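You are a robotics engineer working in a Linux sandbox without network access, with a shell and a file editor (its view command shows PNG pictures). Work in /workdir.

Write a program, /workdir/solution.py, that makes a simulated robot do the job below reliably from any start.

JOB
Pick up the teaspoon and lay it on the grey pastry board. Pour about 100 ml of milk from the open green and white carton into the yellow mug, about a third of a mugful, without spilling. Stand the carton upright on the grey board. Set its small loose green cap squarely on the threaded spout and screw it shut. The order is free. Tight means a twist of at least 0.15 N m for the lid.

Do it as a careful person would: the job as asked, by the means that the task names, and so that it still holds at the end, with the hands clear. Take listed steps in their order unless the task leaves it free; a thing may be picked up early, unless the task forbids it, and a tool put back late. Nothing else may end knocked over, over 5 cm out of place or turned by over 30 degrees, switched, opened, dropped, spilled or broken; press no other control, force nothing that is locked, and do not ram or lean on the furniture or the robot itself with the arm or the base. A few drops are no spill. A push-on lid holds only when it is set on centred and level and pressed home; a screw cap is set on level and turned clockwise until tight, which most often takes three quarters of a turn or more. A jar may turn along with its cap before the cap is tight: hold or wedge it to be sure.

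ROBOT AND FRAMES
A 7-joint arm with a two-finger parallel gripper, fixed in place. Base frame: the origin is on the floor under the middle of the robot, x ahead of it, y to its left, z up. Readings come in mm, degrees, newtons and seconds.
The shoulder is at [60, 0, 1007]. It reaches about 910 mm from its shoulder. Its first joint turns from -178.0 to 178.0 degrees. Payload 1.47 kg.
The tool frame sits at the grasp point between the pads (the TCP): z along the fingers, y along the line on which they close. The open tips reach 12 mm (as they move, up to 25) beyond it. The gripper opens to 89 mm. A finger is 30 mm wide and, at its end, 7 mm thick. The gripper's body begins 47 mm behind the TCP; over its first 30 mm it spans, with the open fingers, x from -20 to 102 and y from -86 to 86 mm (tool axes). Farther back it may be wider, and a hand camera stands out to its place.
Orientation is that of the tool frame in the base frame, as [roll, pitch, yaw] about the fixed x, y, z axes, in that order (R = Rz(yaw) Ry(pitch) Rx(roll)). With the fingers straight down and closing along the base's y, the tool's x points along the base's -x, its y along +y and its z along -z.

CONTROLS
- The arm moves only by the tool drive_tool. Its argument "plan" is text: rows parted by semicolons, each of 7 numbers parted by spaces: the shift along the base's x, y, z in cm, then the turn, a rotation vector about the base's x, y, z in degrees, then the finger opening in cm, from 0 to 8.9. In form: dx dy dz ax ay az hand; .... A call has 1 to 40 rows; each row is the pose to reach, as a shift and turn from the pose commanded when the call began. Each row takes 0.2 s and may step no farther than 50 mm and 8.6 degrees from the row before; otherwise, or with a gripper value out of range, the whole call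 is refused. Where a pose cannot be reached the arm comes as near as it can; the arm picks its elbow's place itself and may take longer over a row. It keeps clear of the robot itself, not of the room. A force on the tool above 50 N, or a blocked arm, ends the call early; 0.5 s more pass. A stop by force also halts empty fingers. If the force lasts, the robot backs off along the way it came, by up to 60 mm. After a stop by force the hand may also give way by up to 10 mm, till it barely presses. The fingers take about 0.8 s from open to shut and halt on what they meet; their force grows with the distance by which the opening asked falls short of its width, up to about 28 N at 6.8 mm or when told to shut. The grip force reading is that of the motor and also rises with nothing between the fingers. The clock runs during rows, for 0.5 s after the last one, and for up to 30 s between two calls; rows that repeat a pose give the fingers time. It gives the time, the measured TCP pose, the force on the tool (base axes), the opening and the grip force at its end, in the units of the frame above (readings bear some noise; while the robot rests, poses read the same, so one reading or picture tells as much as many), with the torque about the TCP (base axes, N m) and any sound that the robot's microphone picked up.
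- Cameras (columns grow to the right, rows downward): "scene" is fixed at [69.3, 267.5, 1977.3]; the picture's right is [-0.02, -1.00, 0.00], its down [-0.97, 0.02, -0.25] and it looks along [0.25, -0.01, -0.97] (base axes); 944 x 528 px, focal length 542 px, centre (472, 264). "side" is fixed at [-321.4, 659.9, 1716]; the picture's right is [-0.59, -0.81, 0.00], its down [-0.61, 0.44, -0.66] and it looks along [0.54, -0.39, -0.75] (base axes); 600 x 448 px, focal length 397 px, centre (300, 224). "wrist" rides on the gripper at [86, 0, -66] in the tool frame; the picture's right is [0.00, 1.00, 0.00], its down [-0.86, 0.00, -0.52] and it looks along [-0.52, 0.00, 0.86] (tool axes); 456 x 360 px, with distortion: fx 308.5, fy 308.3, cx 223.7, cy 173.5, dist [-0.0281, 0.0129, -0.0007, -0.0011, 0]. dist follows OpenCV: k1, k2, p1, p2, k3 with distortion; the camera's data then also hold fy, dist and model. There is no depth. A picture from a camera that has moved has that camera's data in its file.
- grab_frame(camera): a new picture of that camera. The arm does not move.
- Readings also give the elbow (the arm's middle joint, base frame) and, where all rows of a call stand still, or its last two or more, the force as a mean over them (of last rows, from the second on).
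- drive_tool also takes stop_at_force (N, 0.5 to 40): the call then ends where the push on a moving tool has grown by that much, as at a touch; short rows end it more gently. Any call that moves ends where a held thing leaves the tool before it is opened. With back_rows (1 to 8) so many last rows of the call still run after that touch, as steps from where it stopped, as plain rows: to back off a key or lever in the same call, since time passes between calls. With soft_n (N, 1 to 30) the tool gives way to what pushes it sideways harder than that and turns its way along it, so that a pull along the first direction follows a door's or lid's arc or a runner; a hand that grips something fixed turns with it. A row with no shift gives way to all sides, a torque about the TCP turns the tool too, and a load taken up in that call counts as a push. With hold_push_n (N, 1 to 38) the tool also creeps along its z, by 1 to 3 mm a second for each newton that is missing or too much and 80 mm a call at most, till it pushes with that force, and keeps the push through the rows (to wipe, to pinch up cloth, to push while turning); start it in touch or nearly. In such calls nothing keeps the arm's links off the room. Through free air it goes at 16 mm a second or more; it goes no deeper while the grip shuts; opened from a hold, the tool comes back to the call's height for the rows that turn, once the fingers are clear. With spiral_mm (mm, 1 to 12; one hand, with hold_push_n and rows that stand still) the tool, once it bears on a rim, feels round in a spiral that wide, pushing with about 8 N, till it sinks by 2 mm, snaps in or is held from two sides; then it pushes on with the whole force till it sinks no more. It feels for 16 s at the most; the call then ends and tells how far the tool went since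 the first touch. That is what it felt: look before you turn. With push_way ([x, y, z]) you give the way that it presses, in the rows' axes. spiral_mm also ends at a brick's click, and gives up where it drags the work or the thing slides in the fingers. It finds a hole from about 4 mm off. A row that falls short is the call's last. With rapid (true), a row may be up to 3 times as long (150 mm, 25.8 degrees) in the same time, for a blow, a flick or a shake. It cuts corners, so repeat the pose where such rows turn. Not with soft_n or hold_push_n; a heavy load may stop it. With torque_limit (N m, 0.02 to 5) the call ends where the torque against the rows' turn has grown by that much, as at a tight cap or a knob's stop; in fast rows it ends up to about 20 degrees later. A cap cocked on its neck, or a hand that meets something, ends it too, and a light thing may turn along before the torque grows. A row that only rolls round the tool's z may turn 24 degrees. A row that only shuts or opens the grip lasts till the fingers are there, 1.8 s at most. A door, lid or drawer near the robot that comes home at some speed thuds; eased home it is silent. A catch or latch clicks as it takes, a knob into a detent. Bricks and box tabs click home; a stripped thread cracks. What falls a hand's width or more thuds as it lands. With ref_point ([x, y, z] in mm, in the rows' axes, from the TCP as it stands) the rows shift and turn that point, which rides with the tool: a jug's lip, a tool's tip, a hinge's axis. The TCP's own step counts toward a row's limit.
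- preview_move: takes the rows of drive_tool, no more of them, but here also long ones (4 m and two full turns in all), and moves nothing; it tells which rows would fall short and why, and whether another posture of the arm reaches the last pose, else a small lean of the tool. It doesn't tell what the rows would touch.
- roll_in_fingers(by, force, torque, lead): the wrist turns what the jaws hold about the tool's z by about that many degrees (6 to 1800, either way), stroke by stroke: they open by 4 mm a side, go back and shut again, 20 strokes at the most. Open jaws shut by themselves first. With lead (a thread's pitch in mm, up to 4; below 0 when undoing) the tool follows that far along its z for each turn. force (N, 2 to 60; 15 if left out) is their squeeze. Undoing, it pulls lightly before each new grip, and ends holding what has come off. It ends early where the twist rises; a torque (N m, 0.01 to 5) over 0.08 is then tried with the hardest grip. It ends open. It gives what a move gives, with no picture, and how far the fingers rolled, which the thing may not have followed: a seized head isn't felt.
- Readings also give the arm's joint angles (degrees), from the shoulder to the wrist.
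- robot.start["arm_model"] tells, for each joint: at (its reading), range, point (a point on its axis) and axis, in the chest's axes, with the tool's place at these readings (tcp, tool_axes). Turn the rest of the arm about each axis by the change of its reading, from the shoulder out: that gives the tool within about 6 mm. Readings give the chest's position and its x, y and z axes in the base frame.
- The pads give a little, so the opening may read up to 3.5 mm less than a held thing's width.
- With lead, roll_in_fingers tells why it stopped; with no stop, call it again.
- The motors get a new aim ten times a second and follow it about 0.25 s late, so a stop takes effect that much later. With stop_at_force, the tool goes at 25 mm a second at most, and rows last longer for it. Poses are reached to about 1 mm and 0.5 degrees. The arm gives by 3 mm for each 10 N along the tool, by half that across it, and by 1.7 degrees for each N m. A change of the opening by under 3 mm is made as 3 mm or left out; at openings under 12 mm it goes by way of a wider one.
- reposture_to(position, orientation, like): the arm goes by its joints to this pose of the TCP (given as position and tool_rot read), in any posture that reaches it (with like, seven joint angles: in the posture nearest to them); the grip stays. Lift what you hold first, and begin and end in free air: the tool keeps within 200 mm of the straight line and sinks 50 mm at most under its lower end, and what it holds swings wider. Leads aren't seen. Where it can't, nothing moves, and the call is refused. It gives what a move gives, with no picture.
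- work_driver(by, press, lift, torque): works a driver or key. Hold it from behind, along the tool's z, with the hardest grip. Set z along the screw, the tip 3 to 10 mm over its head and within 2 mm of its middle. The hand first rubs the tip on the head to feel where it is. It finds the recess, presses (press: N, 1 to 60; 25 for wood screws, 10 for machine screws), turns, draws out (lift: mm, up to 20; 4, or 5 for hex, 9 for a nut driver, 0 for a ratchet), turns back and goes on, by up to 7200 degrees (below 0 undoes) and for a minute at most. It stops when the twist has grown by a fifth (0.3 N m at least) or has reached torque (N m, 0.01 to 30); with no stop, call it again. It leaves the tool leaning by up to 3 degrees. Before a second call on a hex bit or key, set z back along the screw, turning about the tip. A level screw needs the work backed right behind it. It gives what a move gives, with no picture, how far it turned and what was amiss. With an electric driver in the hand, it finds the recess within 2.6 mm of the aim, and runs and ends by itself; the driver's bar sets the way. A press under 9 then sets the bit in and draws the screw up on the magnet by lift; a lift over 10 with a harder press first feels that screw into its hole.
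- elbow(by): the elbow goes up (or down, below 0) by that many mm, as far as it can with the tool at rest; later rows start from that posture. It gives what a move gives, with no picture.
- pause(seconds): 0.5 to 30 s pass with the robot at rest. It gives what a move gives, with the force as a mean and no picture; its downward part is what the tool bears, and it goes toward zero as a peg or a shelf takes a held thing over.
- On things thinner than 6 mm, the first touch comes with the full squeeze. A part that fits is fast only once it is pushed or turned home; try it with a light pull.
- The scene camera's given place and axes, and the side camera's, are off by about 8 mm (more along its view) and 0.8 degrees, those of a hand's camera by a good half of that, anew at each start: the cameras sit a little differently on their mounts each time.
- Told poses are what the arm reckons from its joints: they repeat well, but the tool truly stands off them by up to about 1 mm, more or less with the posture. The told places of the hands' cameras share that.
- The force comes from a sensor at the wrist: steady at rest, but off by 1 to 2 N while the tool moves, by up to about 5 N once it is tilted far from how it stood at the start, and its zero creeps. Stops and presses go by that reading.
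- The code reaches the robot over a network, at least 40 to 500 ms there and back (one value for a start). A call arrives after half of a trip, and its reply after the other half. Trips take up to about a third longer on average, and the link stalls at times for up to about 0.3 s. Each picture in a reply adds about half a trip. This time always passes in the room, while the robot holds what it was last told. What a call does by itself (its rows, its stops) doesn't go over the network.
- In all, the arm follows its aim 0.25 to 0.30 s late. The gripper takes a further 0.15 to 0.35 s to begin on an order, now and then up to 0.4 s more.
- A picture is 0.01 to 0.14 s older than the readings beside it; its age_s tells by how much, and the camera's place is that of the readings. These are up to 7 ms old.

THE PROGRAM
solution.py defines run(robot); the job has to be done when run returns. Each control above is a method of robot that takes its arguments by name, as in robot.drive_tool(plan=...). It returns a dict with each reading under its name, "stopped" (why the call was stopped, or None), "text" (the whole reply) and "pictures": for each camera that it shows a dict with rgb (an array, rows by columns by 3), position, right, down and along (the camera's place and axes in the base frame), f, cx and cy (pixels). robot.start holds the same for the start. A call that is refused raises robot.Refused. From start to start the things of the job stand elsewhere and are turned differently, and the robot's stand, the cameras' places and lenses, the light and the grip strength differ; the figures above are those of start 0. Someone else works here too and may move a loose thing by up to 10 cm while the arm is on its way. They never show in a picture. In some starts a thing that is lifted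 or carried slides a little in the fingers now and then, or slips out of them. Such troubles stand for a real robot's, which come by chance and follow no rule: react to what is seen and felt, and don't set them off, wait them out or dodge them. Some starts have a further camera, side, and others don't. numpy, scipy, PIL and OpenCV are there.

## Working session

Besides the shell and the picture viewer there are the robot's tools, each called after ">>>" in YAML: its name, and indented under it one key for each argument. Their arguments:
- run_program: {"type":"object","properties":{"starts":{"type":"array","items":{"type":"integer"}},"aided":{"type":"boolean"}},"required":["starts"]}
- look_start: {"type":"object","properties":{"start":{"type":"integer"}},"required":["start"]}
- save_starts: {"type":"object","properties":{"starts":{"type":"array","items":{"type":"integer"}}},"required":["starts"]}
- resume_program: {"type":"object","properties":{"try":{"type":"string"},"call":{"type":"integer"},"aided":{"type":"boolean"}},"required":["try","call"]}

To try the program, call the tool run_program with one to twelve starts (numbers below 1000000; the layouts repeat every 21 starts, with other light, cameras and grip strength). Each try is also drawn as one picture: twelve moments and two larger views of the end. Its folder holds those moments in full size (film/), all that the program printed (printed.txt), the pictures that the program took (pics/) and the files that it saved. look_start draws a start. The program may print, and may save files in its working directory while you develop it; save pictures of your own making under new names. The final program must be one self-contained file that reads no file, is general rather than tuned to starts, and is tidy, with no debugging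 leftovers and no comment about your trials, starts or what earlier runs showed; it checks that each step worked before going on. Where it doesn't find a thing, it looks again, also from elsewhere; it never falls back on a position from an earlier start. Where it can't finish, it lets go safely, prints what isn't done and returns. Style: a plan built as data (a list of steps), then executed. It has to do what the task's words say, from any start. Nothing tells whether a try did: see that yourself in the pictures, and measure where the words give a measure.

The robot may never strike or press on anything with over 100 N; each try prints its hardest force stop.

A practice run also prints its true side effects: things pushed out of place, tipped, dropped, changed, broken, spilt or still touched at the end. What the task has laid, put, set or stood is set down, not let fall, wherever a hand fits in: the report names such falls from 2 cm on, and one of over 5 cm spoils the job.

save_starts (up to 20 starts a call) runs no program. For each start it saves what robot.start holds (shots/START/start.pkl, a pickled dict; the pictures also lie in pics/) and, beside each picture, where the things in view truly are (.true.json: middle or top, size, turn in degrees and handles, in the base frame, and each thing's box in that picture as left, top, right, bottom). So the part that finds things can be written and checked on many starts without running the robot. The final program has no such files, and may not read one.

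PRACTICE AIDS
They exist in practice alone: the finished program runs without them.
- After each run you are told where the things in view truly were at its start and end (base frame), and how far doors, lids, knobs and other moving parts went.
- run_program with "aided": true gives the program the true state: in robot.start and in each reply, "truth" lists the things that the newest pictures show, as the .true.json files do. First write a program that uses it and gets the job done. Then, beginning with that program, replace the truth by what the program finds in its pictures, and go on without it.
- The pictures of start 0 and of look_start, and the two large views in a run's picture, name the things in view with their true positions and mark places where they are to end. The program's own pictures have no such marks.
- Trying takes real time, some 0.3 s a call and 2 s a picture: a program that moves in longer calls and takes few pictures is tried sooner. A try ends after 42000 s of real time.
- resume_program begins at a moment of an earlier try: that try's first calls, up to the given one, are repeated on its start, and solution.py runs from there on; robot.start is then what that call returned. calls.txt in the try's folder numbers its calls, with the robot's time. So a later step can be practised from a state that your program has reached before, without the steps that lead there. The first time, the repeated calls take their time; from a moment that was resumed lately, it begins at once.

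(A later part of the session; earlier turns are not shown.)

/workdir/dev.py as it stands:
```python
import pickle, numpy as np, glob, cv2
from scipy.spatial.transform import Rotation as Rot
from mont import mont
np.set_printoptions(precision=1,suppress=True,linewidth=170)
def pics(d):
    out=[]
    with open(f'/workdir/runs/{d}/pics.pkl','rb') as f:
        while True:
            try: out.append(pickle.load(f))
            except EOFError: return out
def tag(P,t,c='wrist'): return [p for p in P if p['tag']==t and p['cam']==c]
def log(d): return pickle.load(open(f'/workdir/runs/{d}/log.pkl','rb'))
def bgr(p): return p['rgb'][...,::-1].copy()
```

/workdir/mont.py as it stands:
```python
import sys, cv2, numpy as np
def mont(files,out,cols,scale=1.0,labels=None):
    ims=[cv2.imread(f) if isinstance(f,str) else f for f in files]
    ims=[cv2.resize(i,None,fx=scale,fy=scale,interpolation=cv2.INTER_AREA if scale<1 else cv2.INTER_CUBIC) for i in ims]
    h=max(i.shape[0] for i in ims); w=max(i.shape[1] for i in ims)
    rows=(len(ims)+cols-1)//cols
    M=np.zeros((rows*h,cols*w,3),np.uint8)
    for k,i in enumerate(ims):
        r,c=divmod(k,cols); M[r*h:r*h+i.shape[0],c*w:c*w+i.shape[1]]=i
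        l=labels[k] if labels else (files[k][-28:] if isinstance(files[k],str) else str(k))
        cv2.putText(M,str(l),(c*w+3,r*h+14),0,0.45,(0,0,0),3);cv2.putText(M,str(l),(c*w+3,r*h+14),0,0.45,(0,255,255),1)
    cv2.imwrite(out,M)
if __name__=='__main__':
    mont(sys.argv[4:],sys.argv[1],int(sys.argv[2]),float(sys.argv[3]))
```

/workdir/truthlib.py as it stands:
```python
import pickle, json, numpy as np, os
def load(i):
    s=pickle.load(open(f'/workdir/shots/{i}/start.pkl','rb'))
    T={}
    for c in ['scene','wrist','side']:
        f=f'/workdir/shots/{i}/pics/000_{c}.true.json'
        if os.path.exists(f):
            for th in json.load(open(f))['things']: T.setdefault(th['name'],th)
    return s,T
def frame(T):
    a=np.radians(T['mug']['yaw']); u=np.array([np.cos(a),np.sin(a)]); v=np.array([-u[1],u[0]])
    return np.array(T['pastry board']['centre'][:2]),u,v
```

View /workdir/v/a.png

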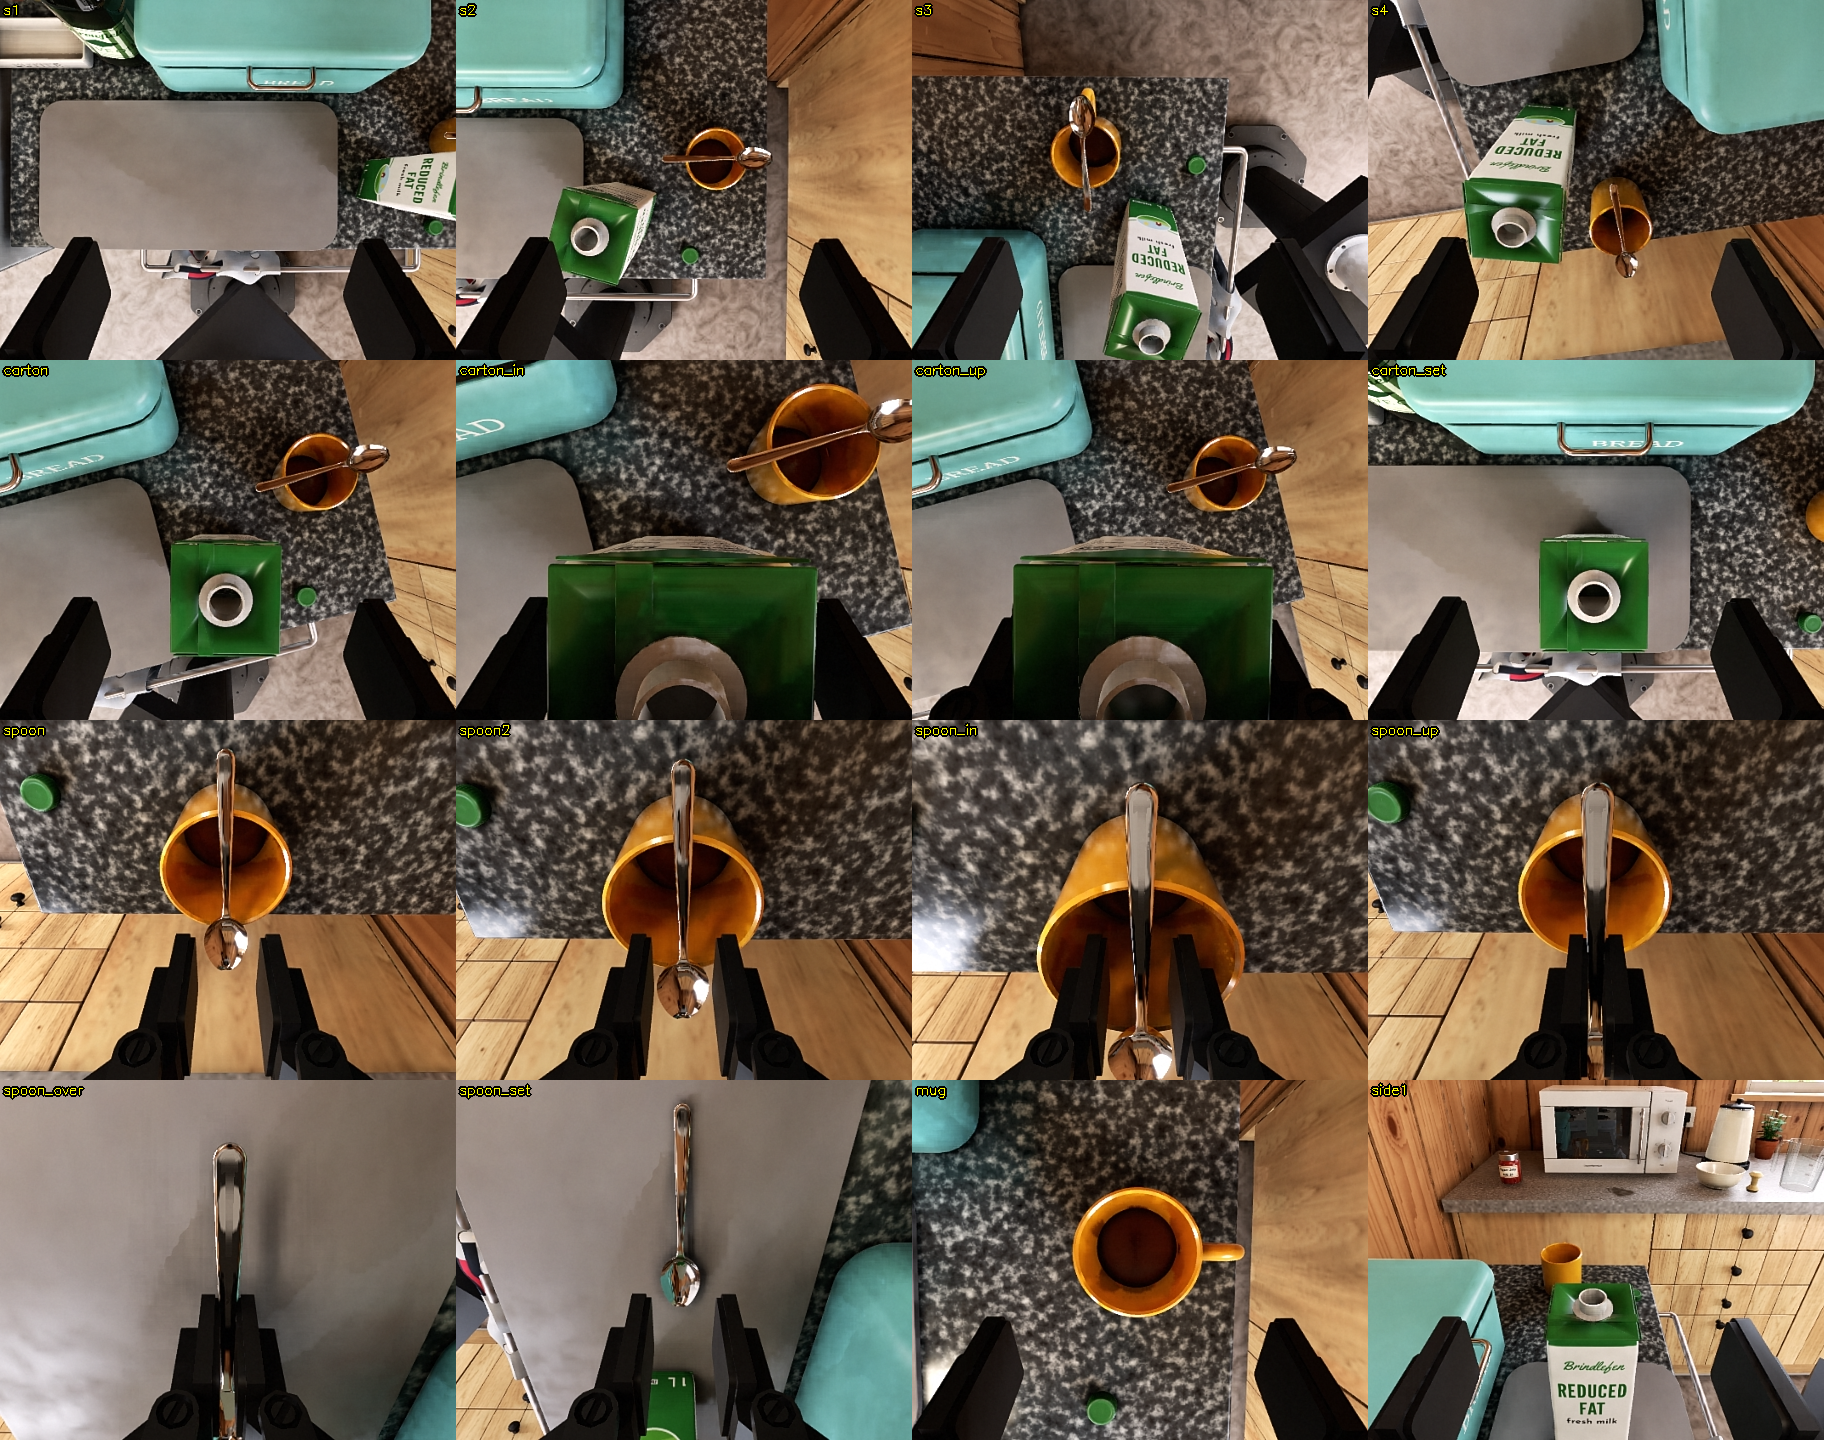

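View /workdir/v/b.png

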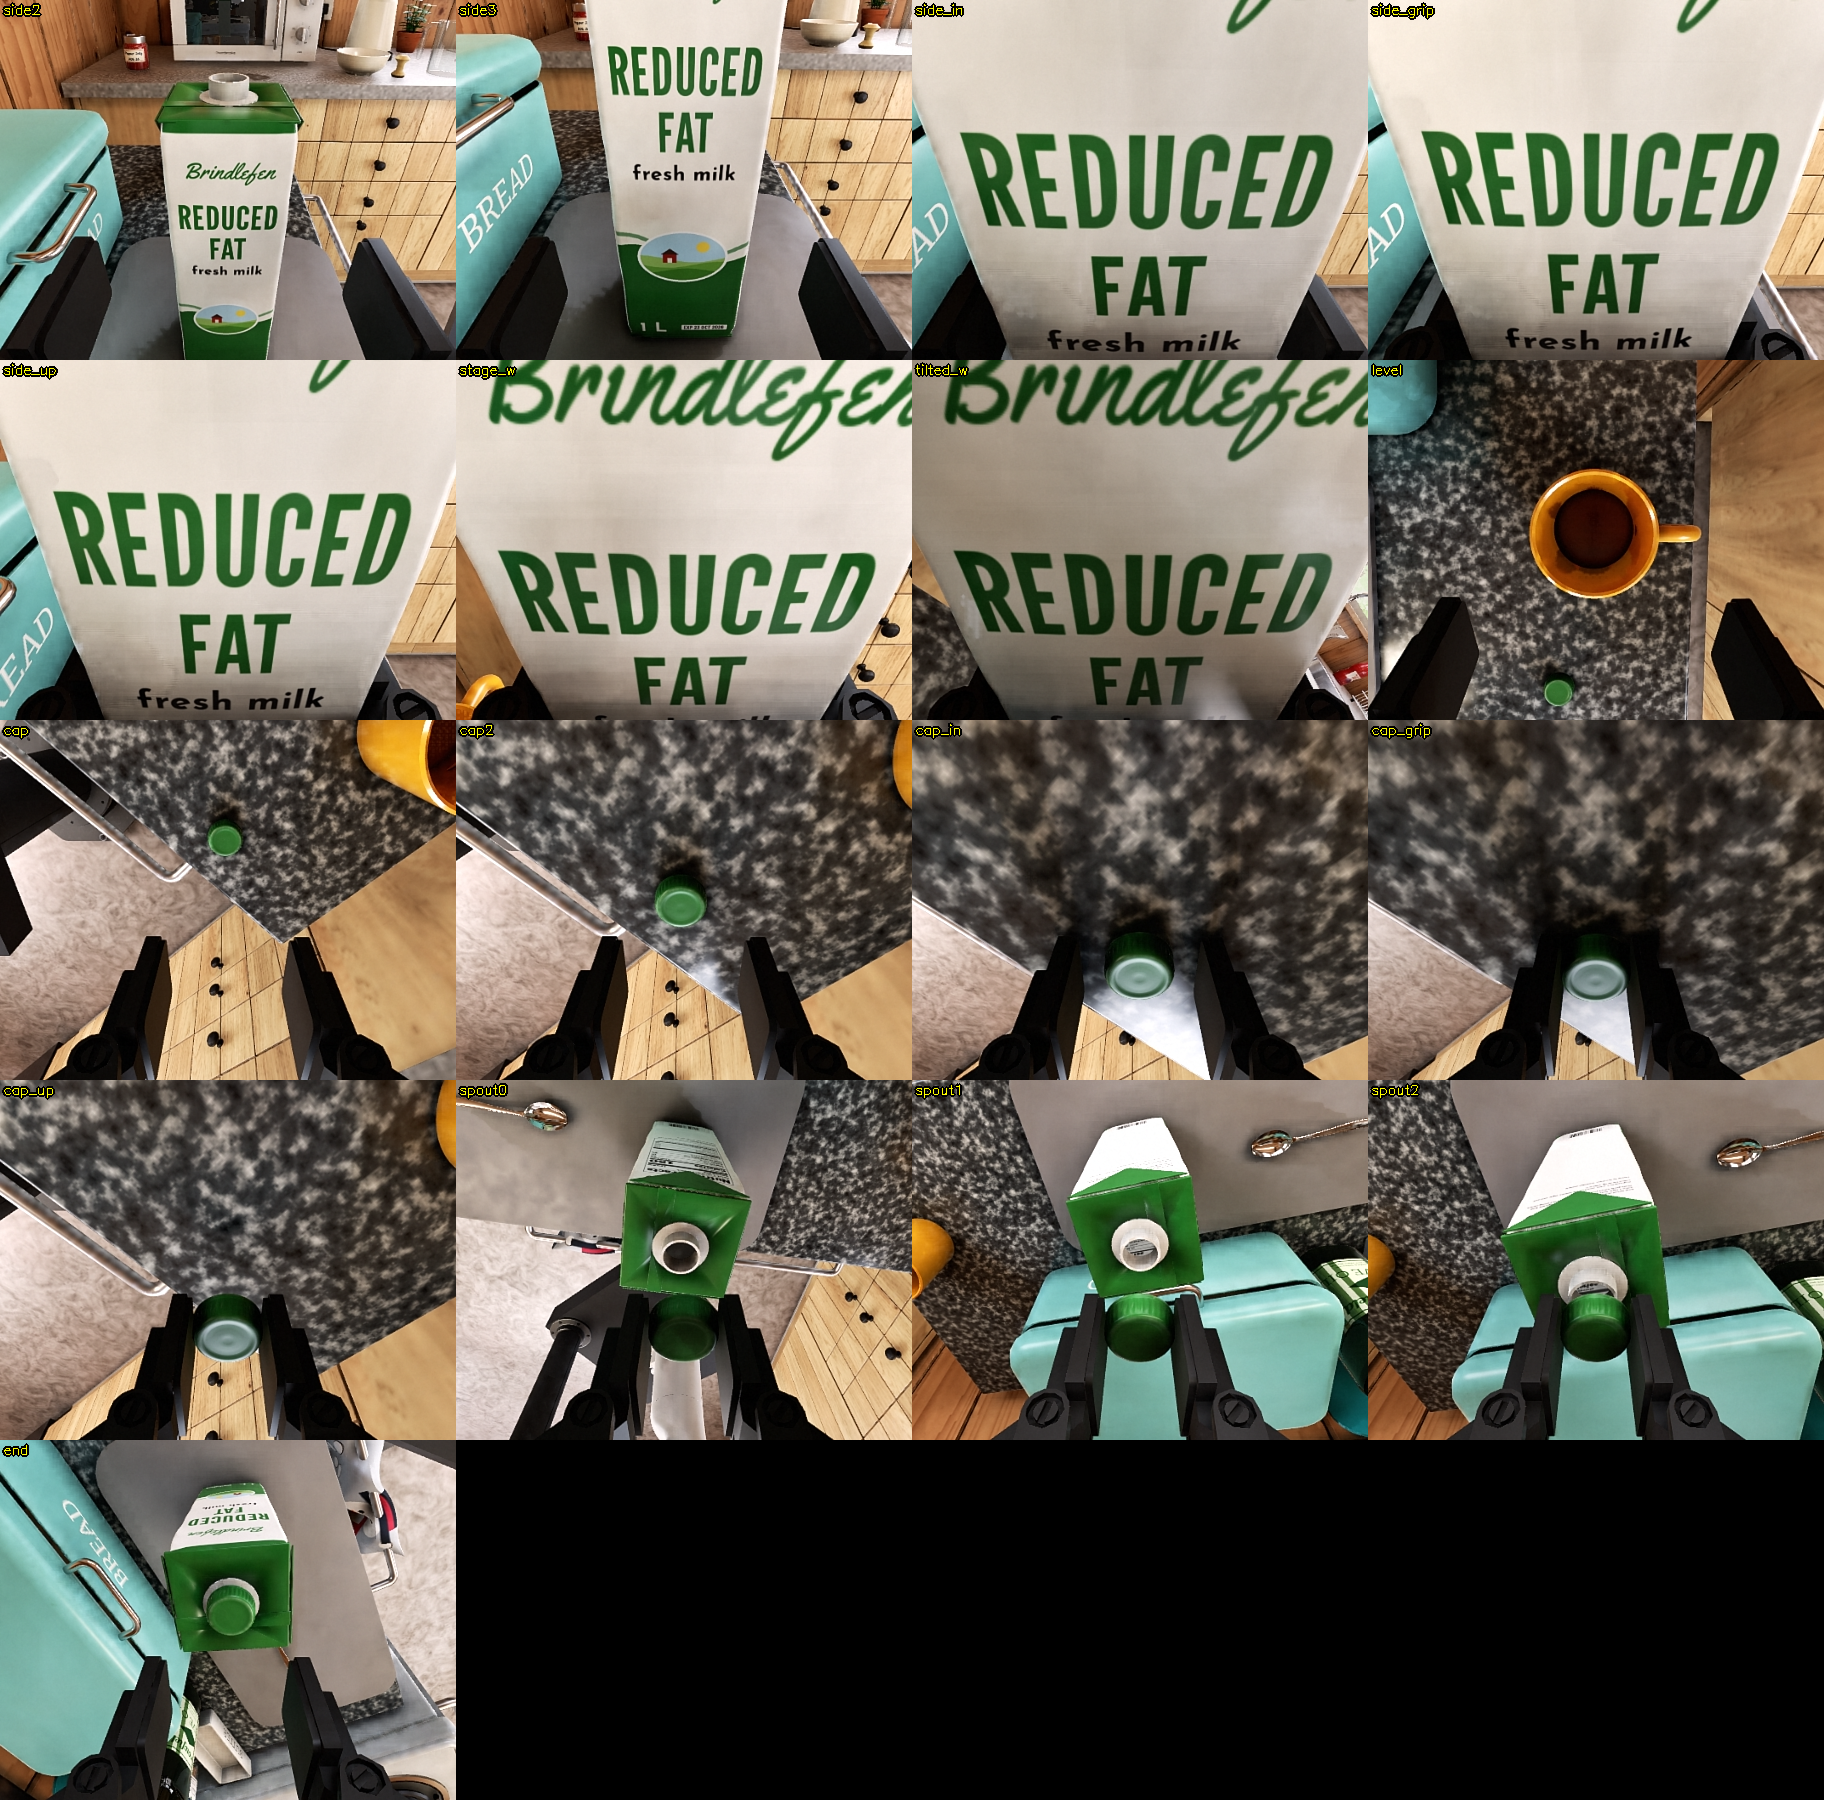

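View /workdir/v/c.png

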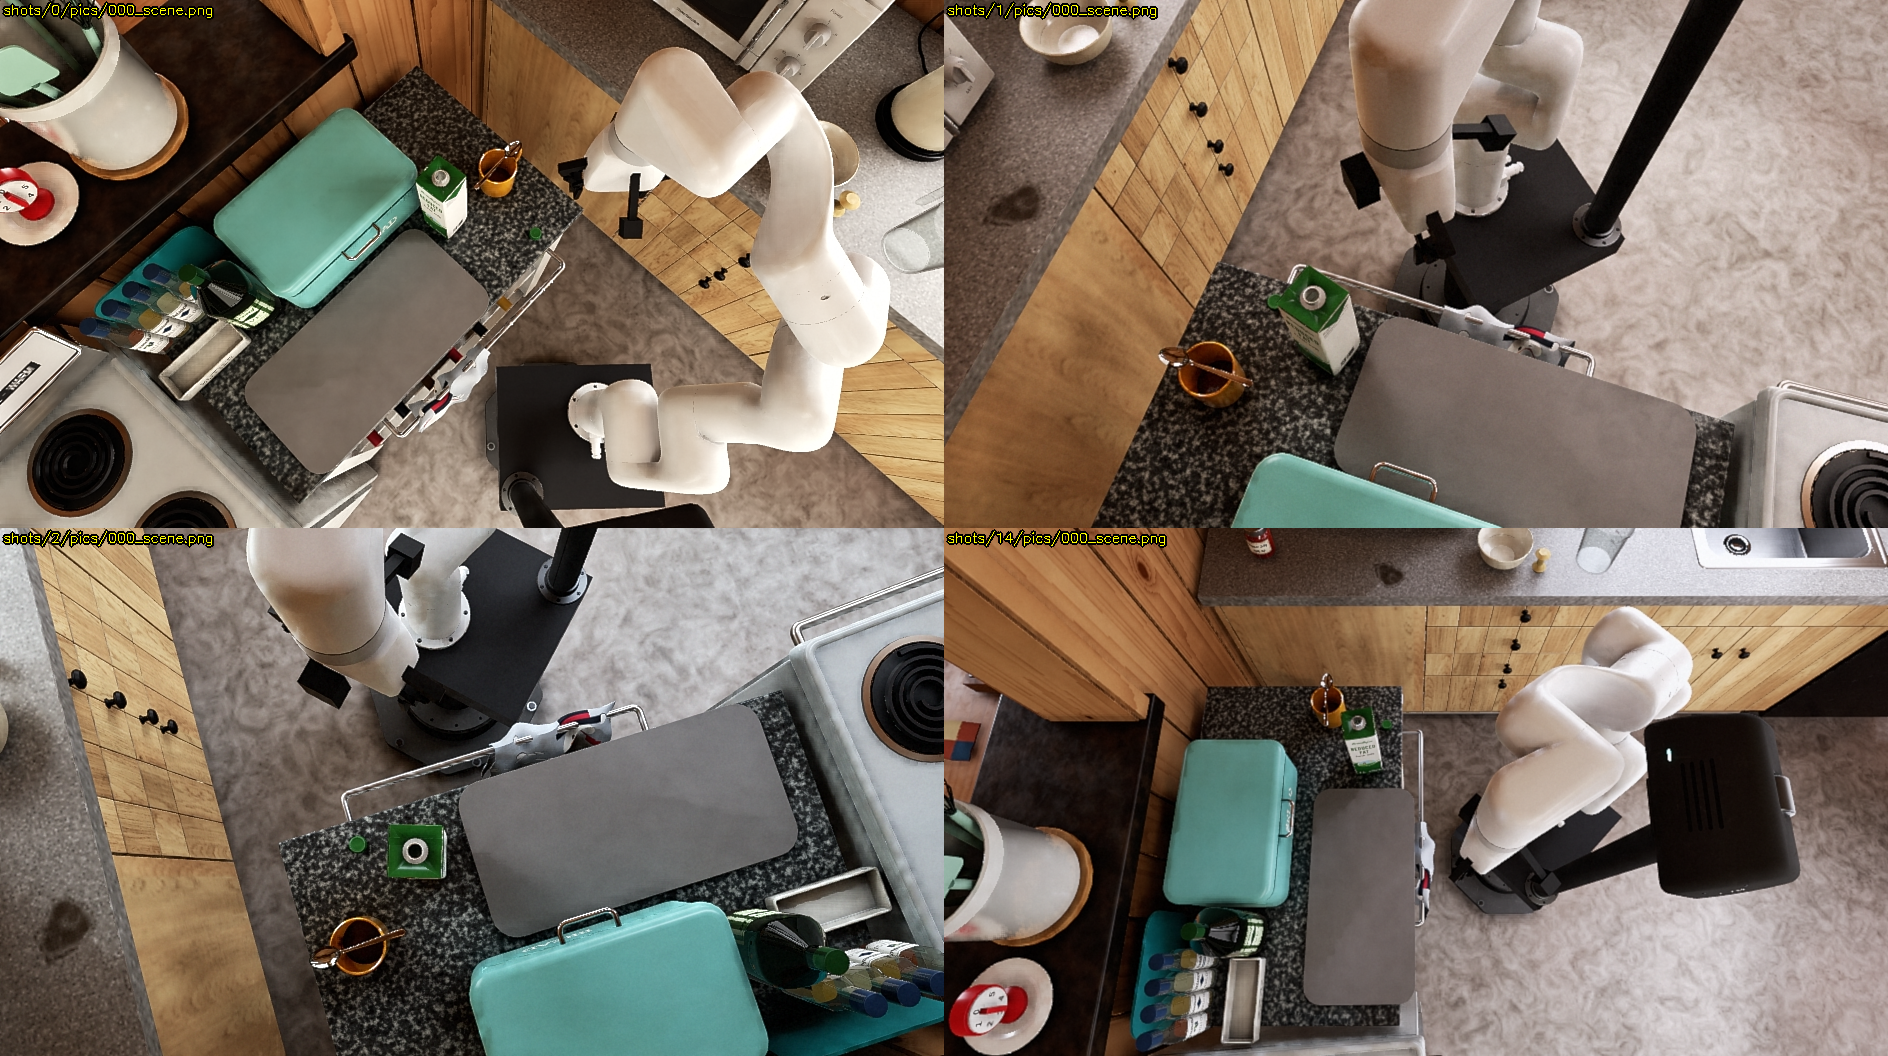

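```bash
cd /workdir; cat >> dev.py <<'E'
RUNS=sorted([d.split('/')[-1] for d in glob.glob('/workdir/runs/01[01]_start*') if not d.endswith('.png')],key=lambda s:int(s.split('start')[1]))
def sheet(t,out,k=-1,cols=4,scale=1.0,cam='wrist',runs=None):
    L=[(d,tag(pics(d),t,cam)) for d in runs or RUNS]; L=[(d,p[k]) for d,p in L if p]
    mont([bgr(p) for d,p in L],out,cols,scale,[d+' '+t for d,p in L])
E
python3 -c "
from dev import *
print(RUNS)
sheet('s2','v/a.png'); sheet('spout1','v/b.png')
"; python3 -c "
from truthlib import *
for i in range(21):
    s,T=load(i); print(i,[ (n,T[n]['centre'][2],T[n].get('foot_top_z')) for n in ('lid','mug','milk carton','pastry board','teaspoon') if n in T][:2], s['chest position'])
" | head -8
```

```text
['010_start0', '011_start2', '010_start3', '011_start4', '010_start5', '011_start6', '011_start7', '011_start8', '011_start9', '011_start10', '011_start11', '011_start12', '011_start13', '011_start14', '011_start15', '010_start19']
0 [('lid', 850.0, [845.0, 856.0]), ('mug', 887.0, [845.0, 929.0])] [-0.1, 0.0, 1007.1]
1 [('mug', 887.0, [845.0, 929.0]), ('milk carton', 961.0, [845.0, 1078.0])] [0.1, 0.0, 1007.0]
2 [('mug', 887.0, [845.0, 929.0]), ('milk carton', 961.0, [845.0, 1078.0])] [0.1, -0.1, 1007.0]
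3 [('mug', 887.0, [845.0, 929.0]), ('milk carton', 961.0, [845.0, 1078.0])] [0.3, 0.0, 1006.9]
4 [('mug', 887.0, [845.0, 929.0]), ('milk carton', 961.0, [845.0, 1078.0])] [-0.1, 0.1, 1006.9]
5 [('lid', 850.0, [845.0, 856.0]), ('mug', 887.0, [845.0, 929.0])] [-0.0, -0.1, 1007.0]
6 [('lid', 850.0, [845.0, 856.0]), ('mug', 887.0, [845.0, 929.0])] [0.0, -0.1, 1006.9]
7 [('lid', 850.0, [845.0, 856.0]), ('mug', 887.0, [845.0, 929.0])] [-0.1, 0.0, 1007.0]
```

View /workdir/v/a.png

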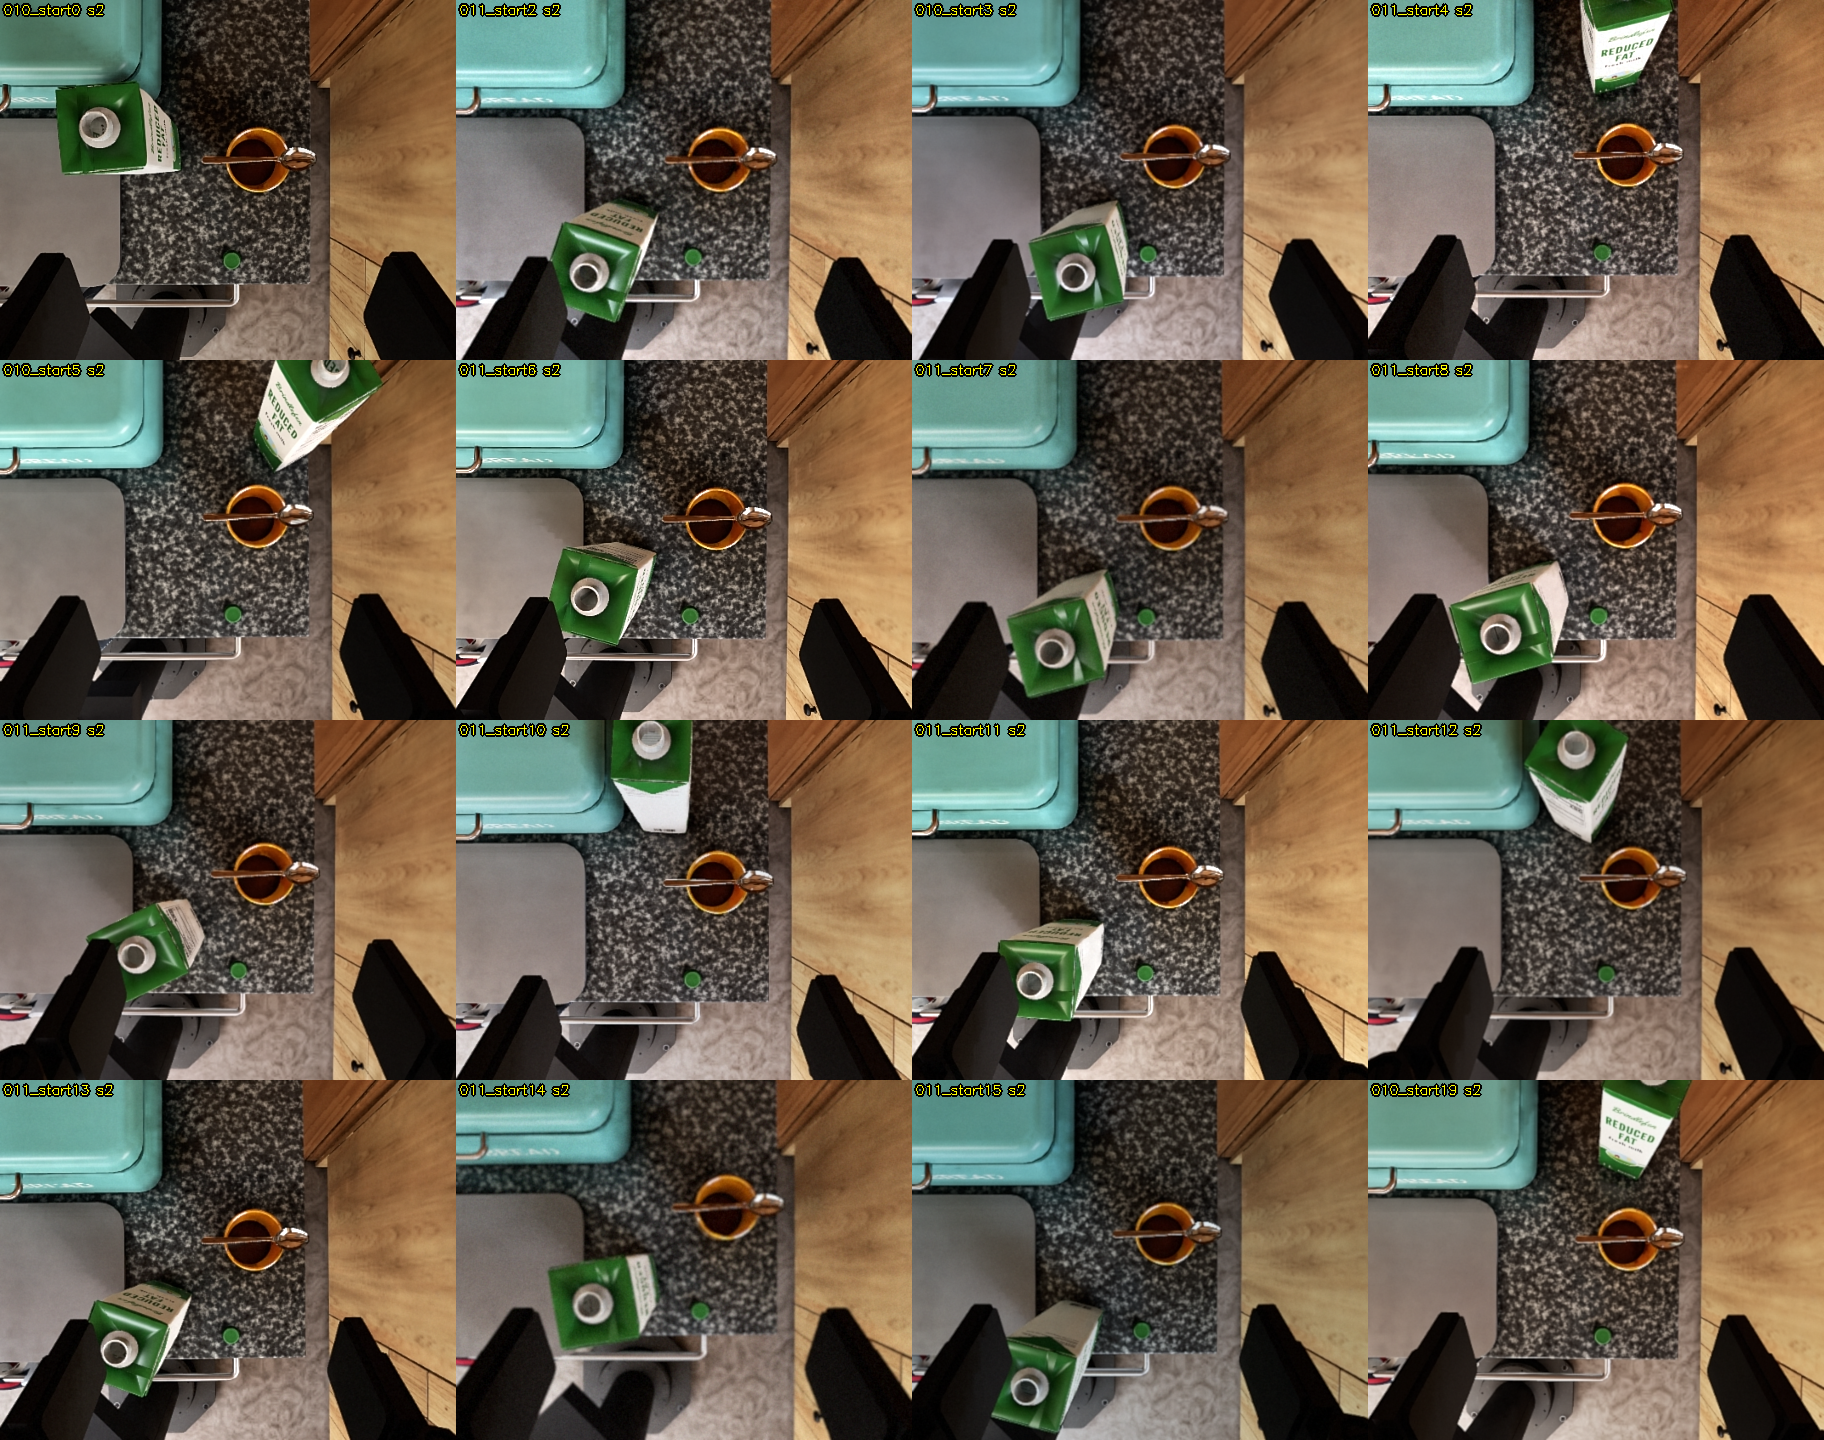

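View /workdir/v/b.png

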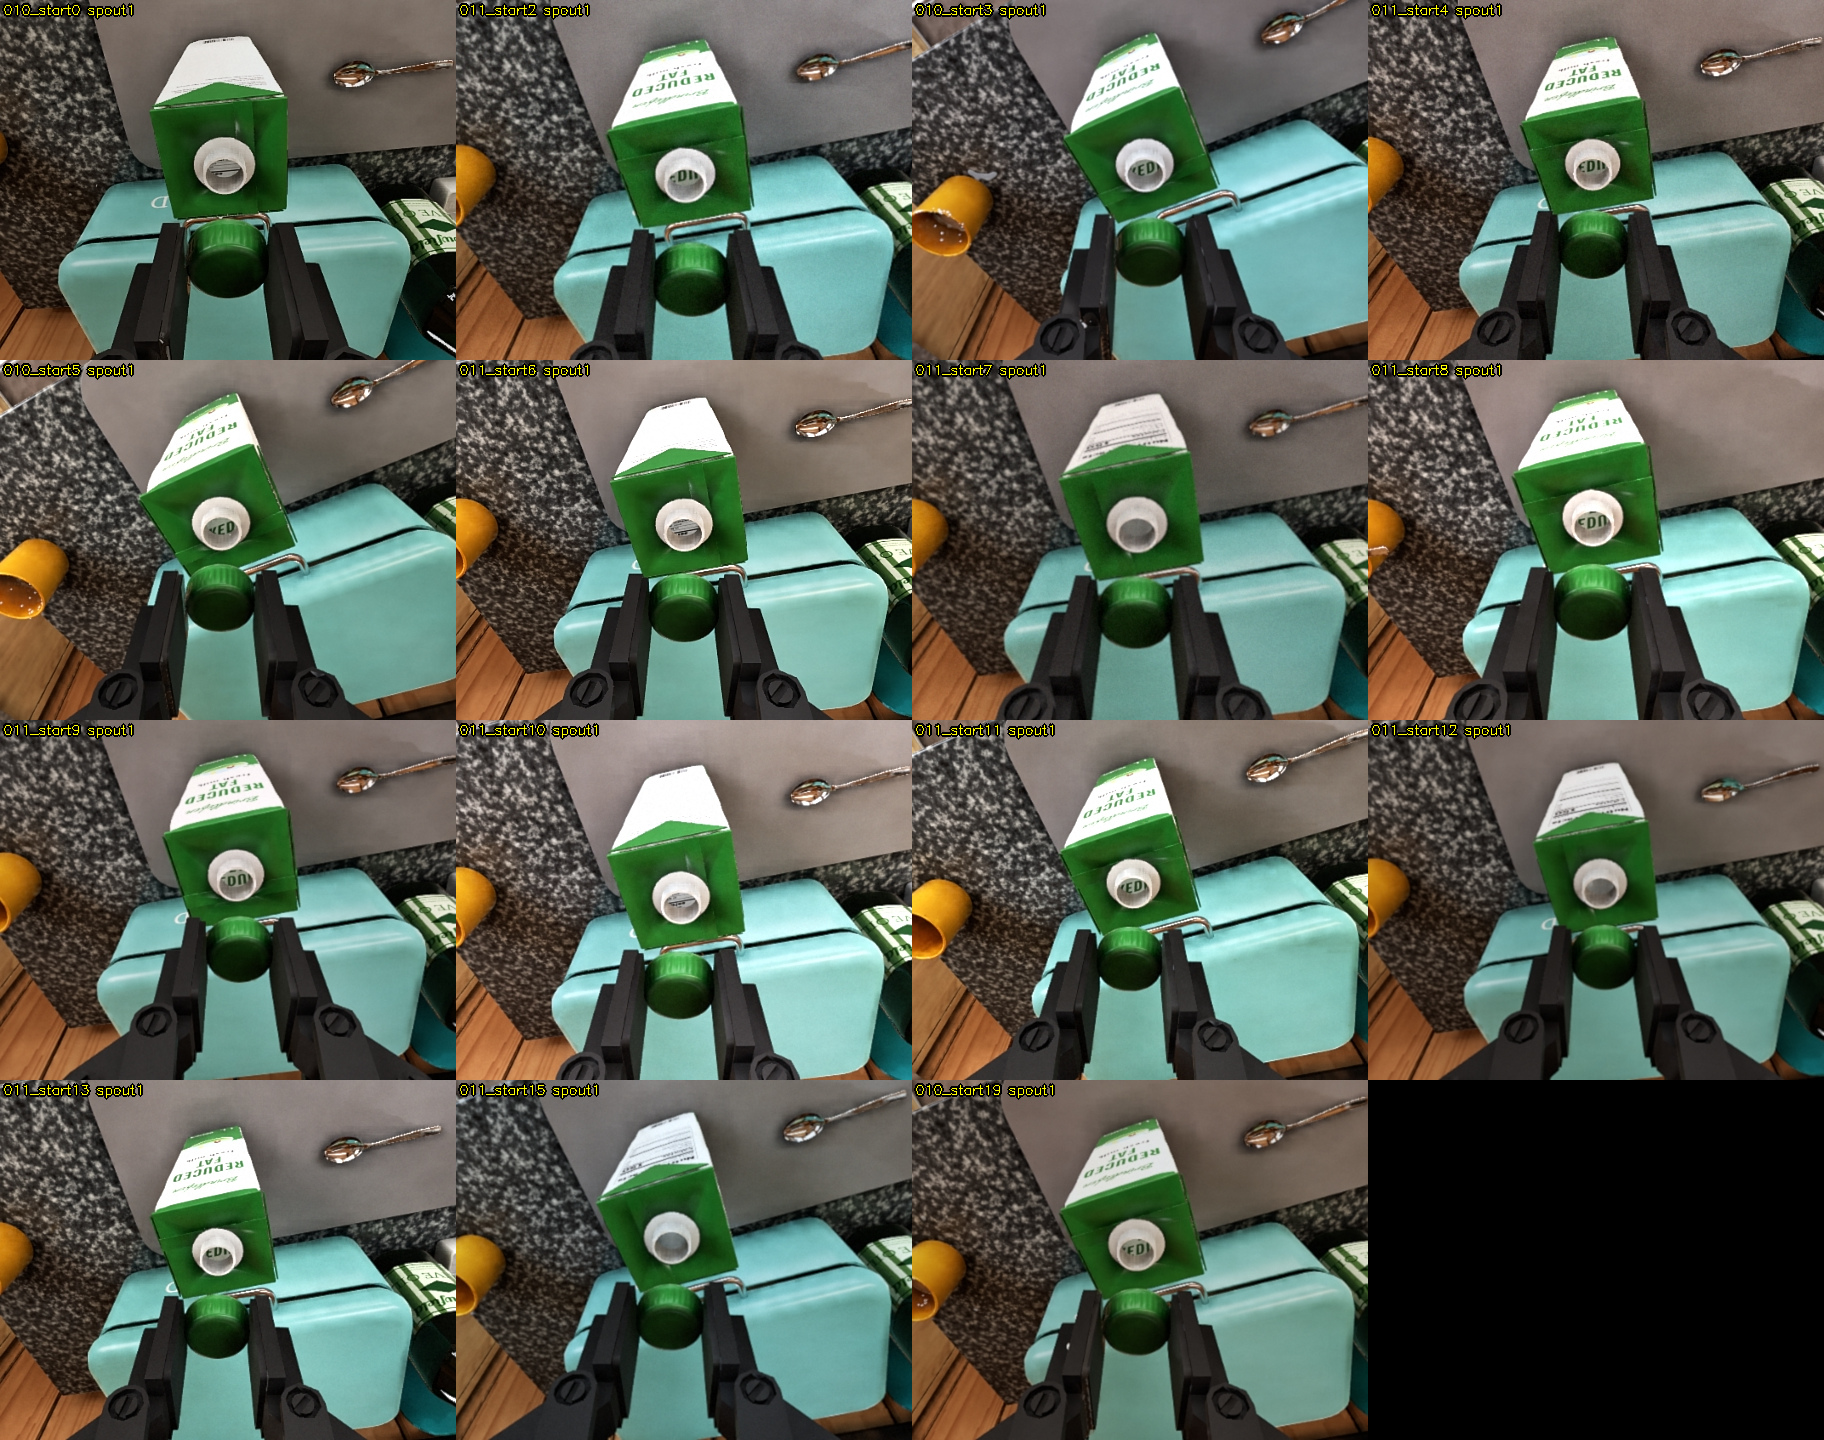

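```bash
cd /workdir; python3 -c "
from dev import *
sheet('tilted_w','v/a.png',scale=0.75,cols=4)
L=[];N=[]
for d in ['010_start0','010_start3','010_start5','010_start19']:
    P=pics(d)
    for t in ('mug','level','level2'): L.append(bgr(tag(P,t)[-1])); N.append(d+t)
mont(L,'v/b.png',3,1.3,N)
"; cat runs/010_start3/printed.txt | cut -c1-900
```

```text
carton lean 30 width 65.0 26.7 weight 4.34 [962.0, 1195.0] 0
  over [877.0, 1110.0] 0 65.0
  set [ 0.85 -0.15  0.  ] 0.0
spoon 6.8 [975.0, 993.0] 3
  over [874.0, 892.0] 2 6.8
  set 876.9 [ 0.36 -0.36  0.  ] [852.0, 866.0]
solution.py:151: UserWarning: Gimbal lock detected. Setting third angle to zero since it is not possible to uniquely determine all angles.
  Rs=frameR(Z,u); repost(W(0,0,1150),Rs,[20,0,110,-70,100,140]); pic('side1'); pic('mug_ref','scene')
side weight 4.24 [895.0, 1128.0] 0
  pour 390.49711508961525 80:-4.39,-4.38 81:-4.33,-4.33 82:-4.36,-4.34 83:-4.35,-4.35 84:-4.34,-4.34 85:-4.46,-4.46 86:-4.51,-4.55 87:-4.49,-4.53 88:-4.57,-4.56 89:-4.63,-4.61 90:-4.67,-4.67 91:-4.47,-4.44 92:-4.51,-4.43 93:-4.09,-3.98 94:-3.78,-3.65 95:-3.47,-3.35 back -3.29 78
  poured 1.25 [883.0, 1125.0] 9
cap 27.0 27.0 [  0.3  -0.6 -18.6] 0 [-28.0, -14.5, -17.8, 99.4, -4.4, 94.4, -155.5]
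   touch 1109.2 [0.1, -0.2, 0.1] 0.0 -155 stopped in row 9: the force on | cap [  0.   0. 122.] 0 box -135.0 0 rel 245.0
   turn 1103.3 [0.4, 0.0, 6.7] 0.03 -9  | cap [  0.   0. 116.] 0 box -136.0 0 rel 34.0
   press 1103.1 [-1.4, 1.8, 24.8] 0.0 -9  | cap [  0.   0. 116.] 0 box -136.0 0 rel 34.0
   tight 1101.4 [0.2, 0.2, 1.0] 0.01 102 stopped in row 30: the torque  | cap [  0.   0. 114.] 0 box -140.0 0 rel 143.0
  !! moved milk carton [ 1. -1.  4.] 0.0 call 151 264.2 tcp-thing [ -0.  -1. 137.]
  !! moved milk carton [ 0. -1. -5.] 0.0 call 152 265.7 tcp-thing [ -2.   0. 134.]
   end 1166.2 [0.3, -0.1, -0.4] 0.0 103  | cap [  0.   0. 115.] 0 box -140.0 0 rel 143.0
```

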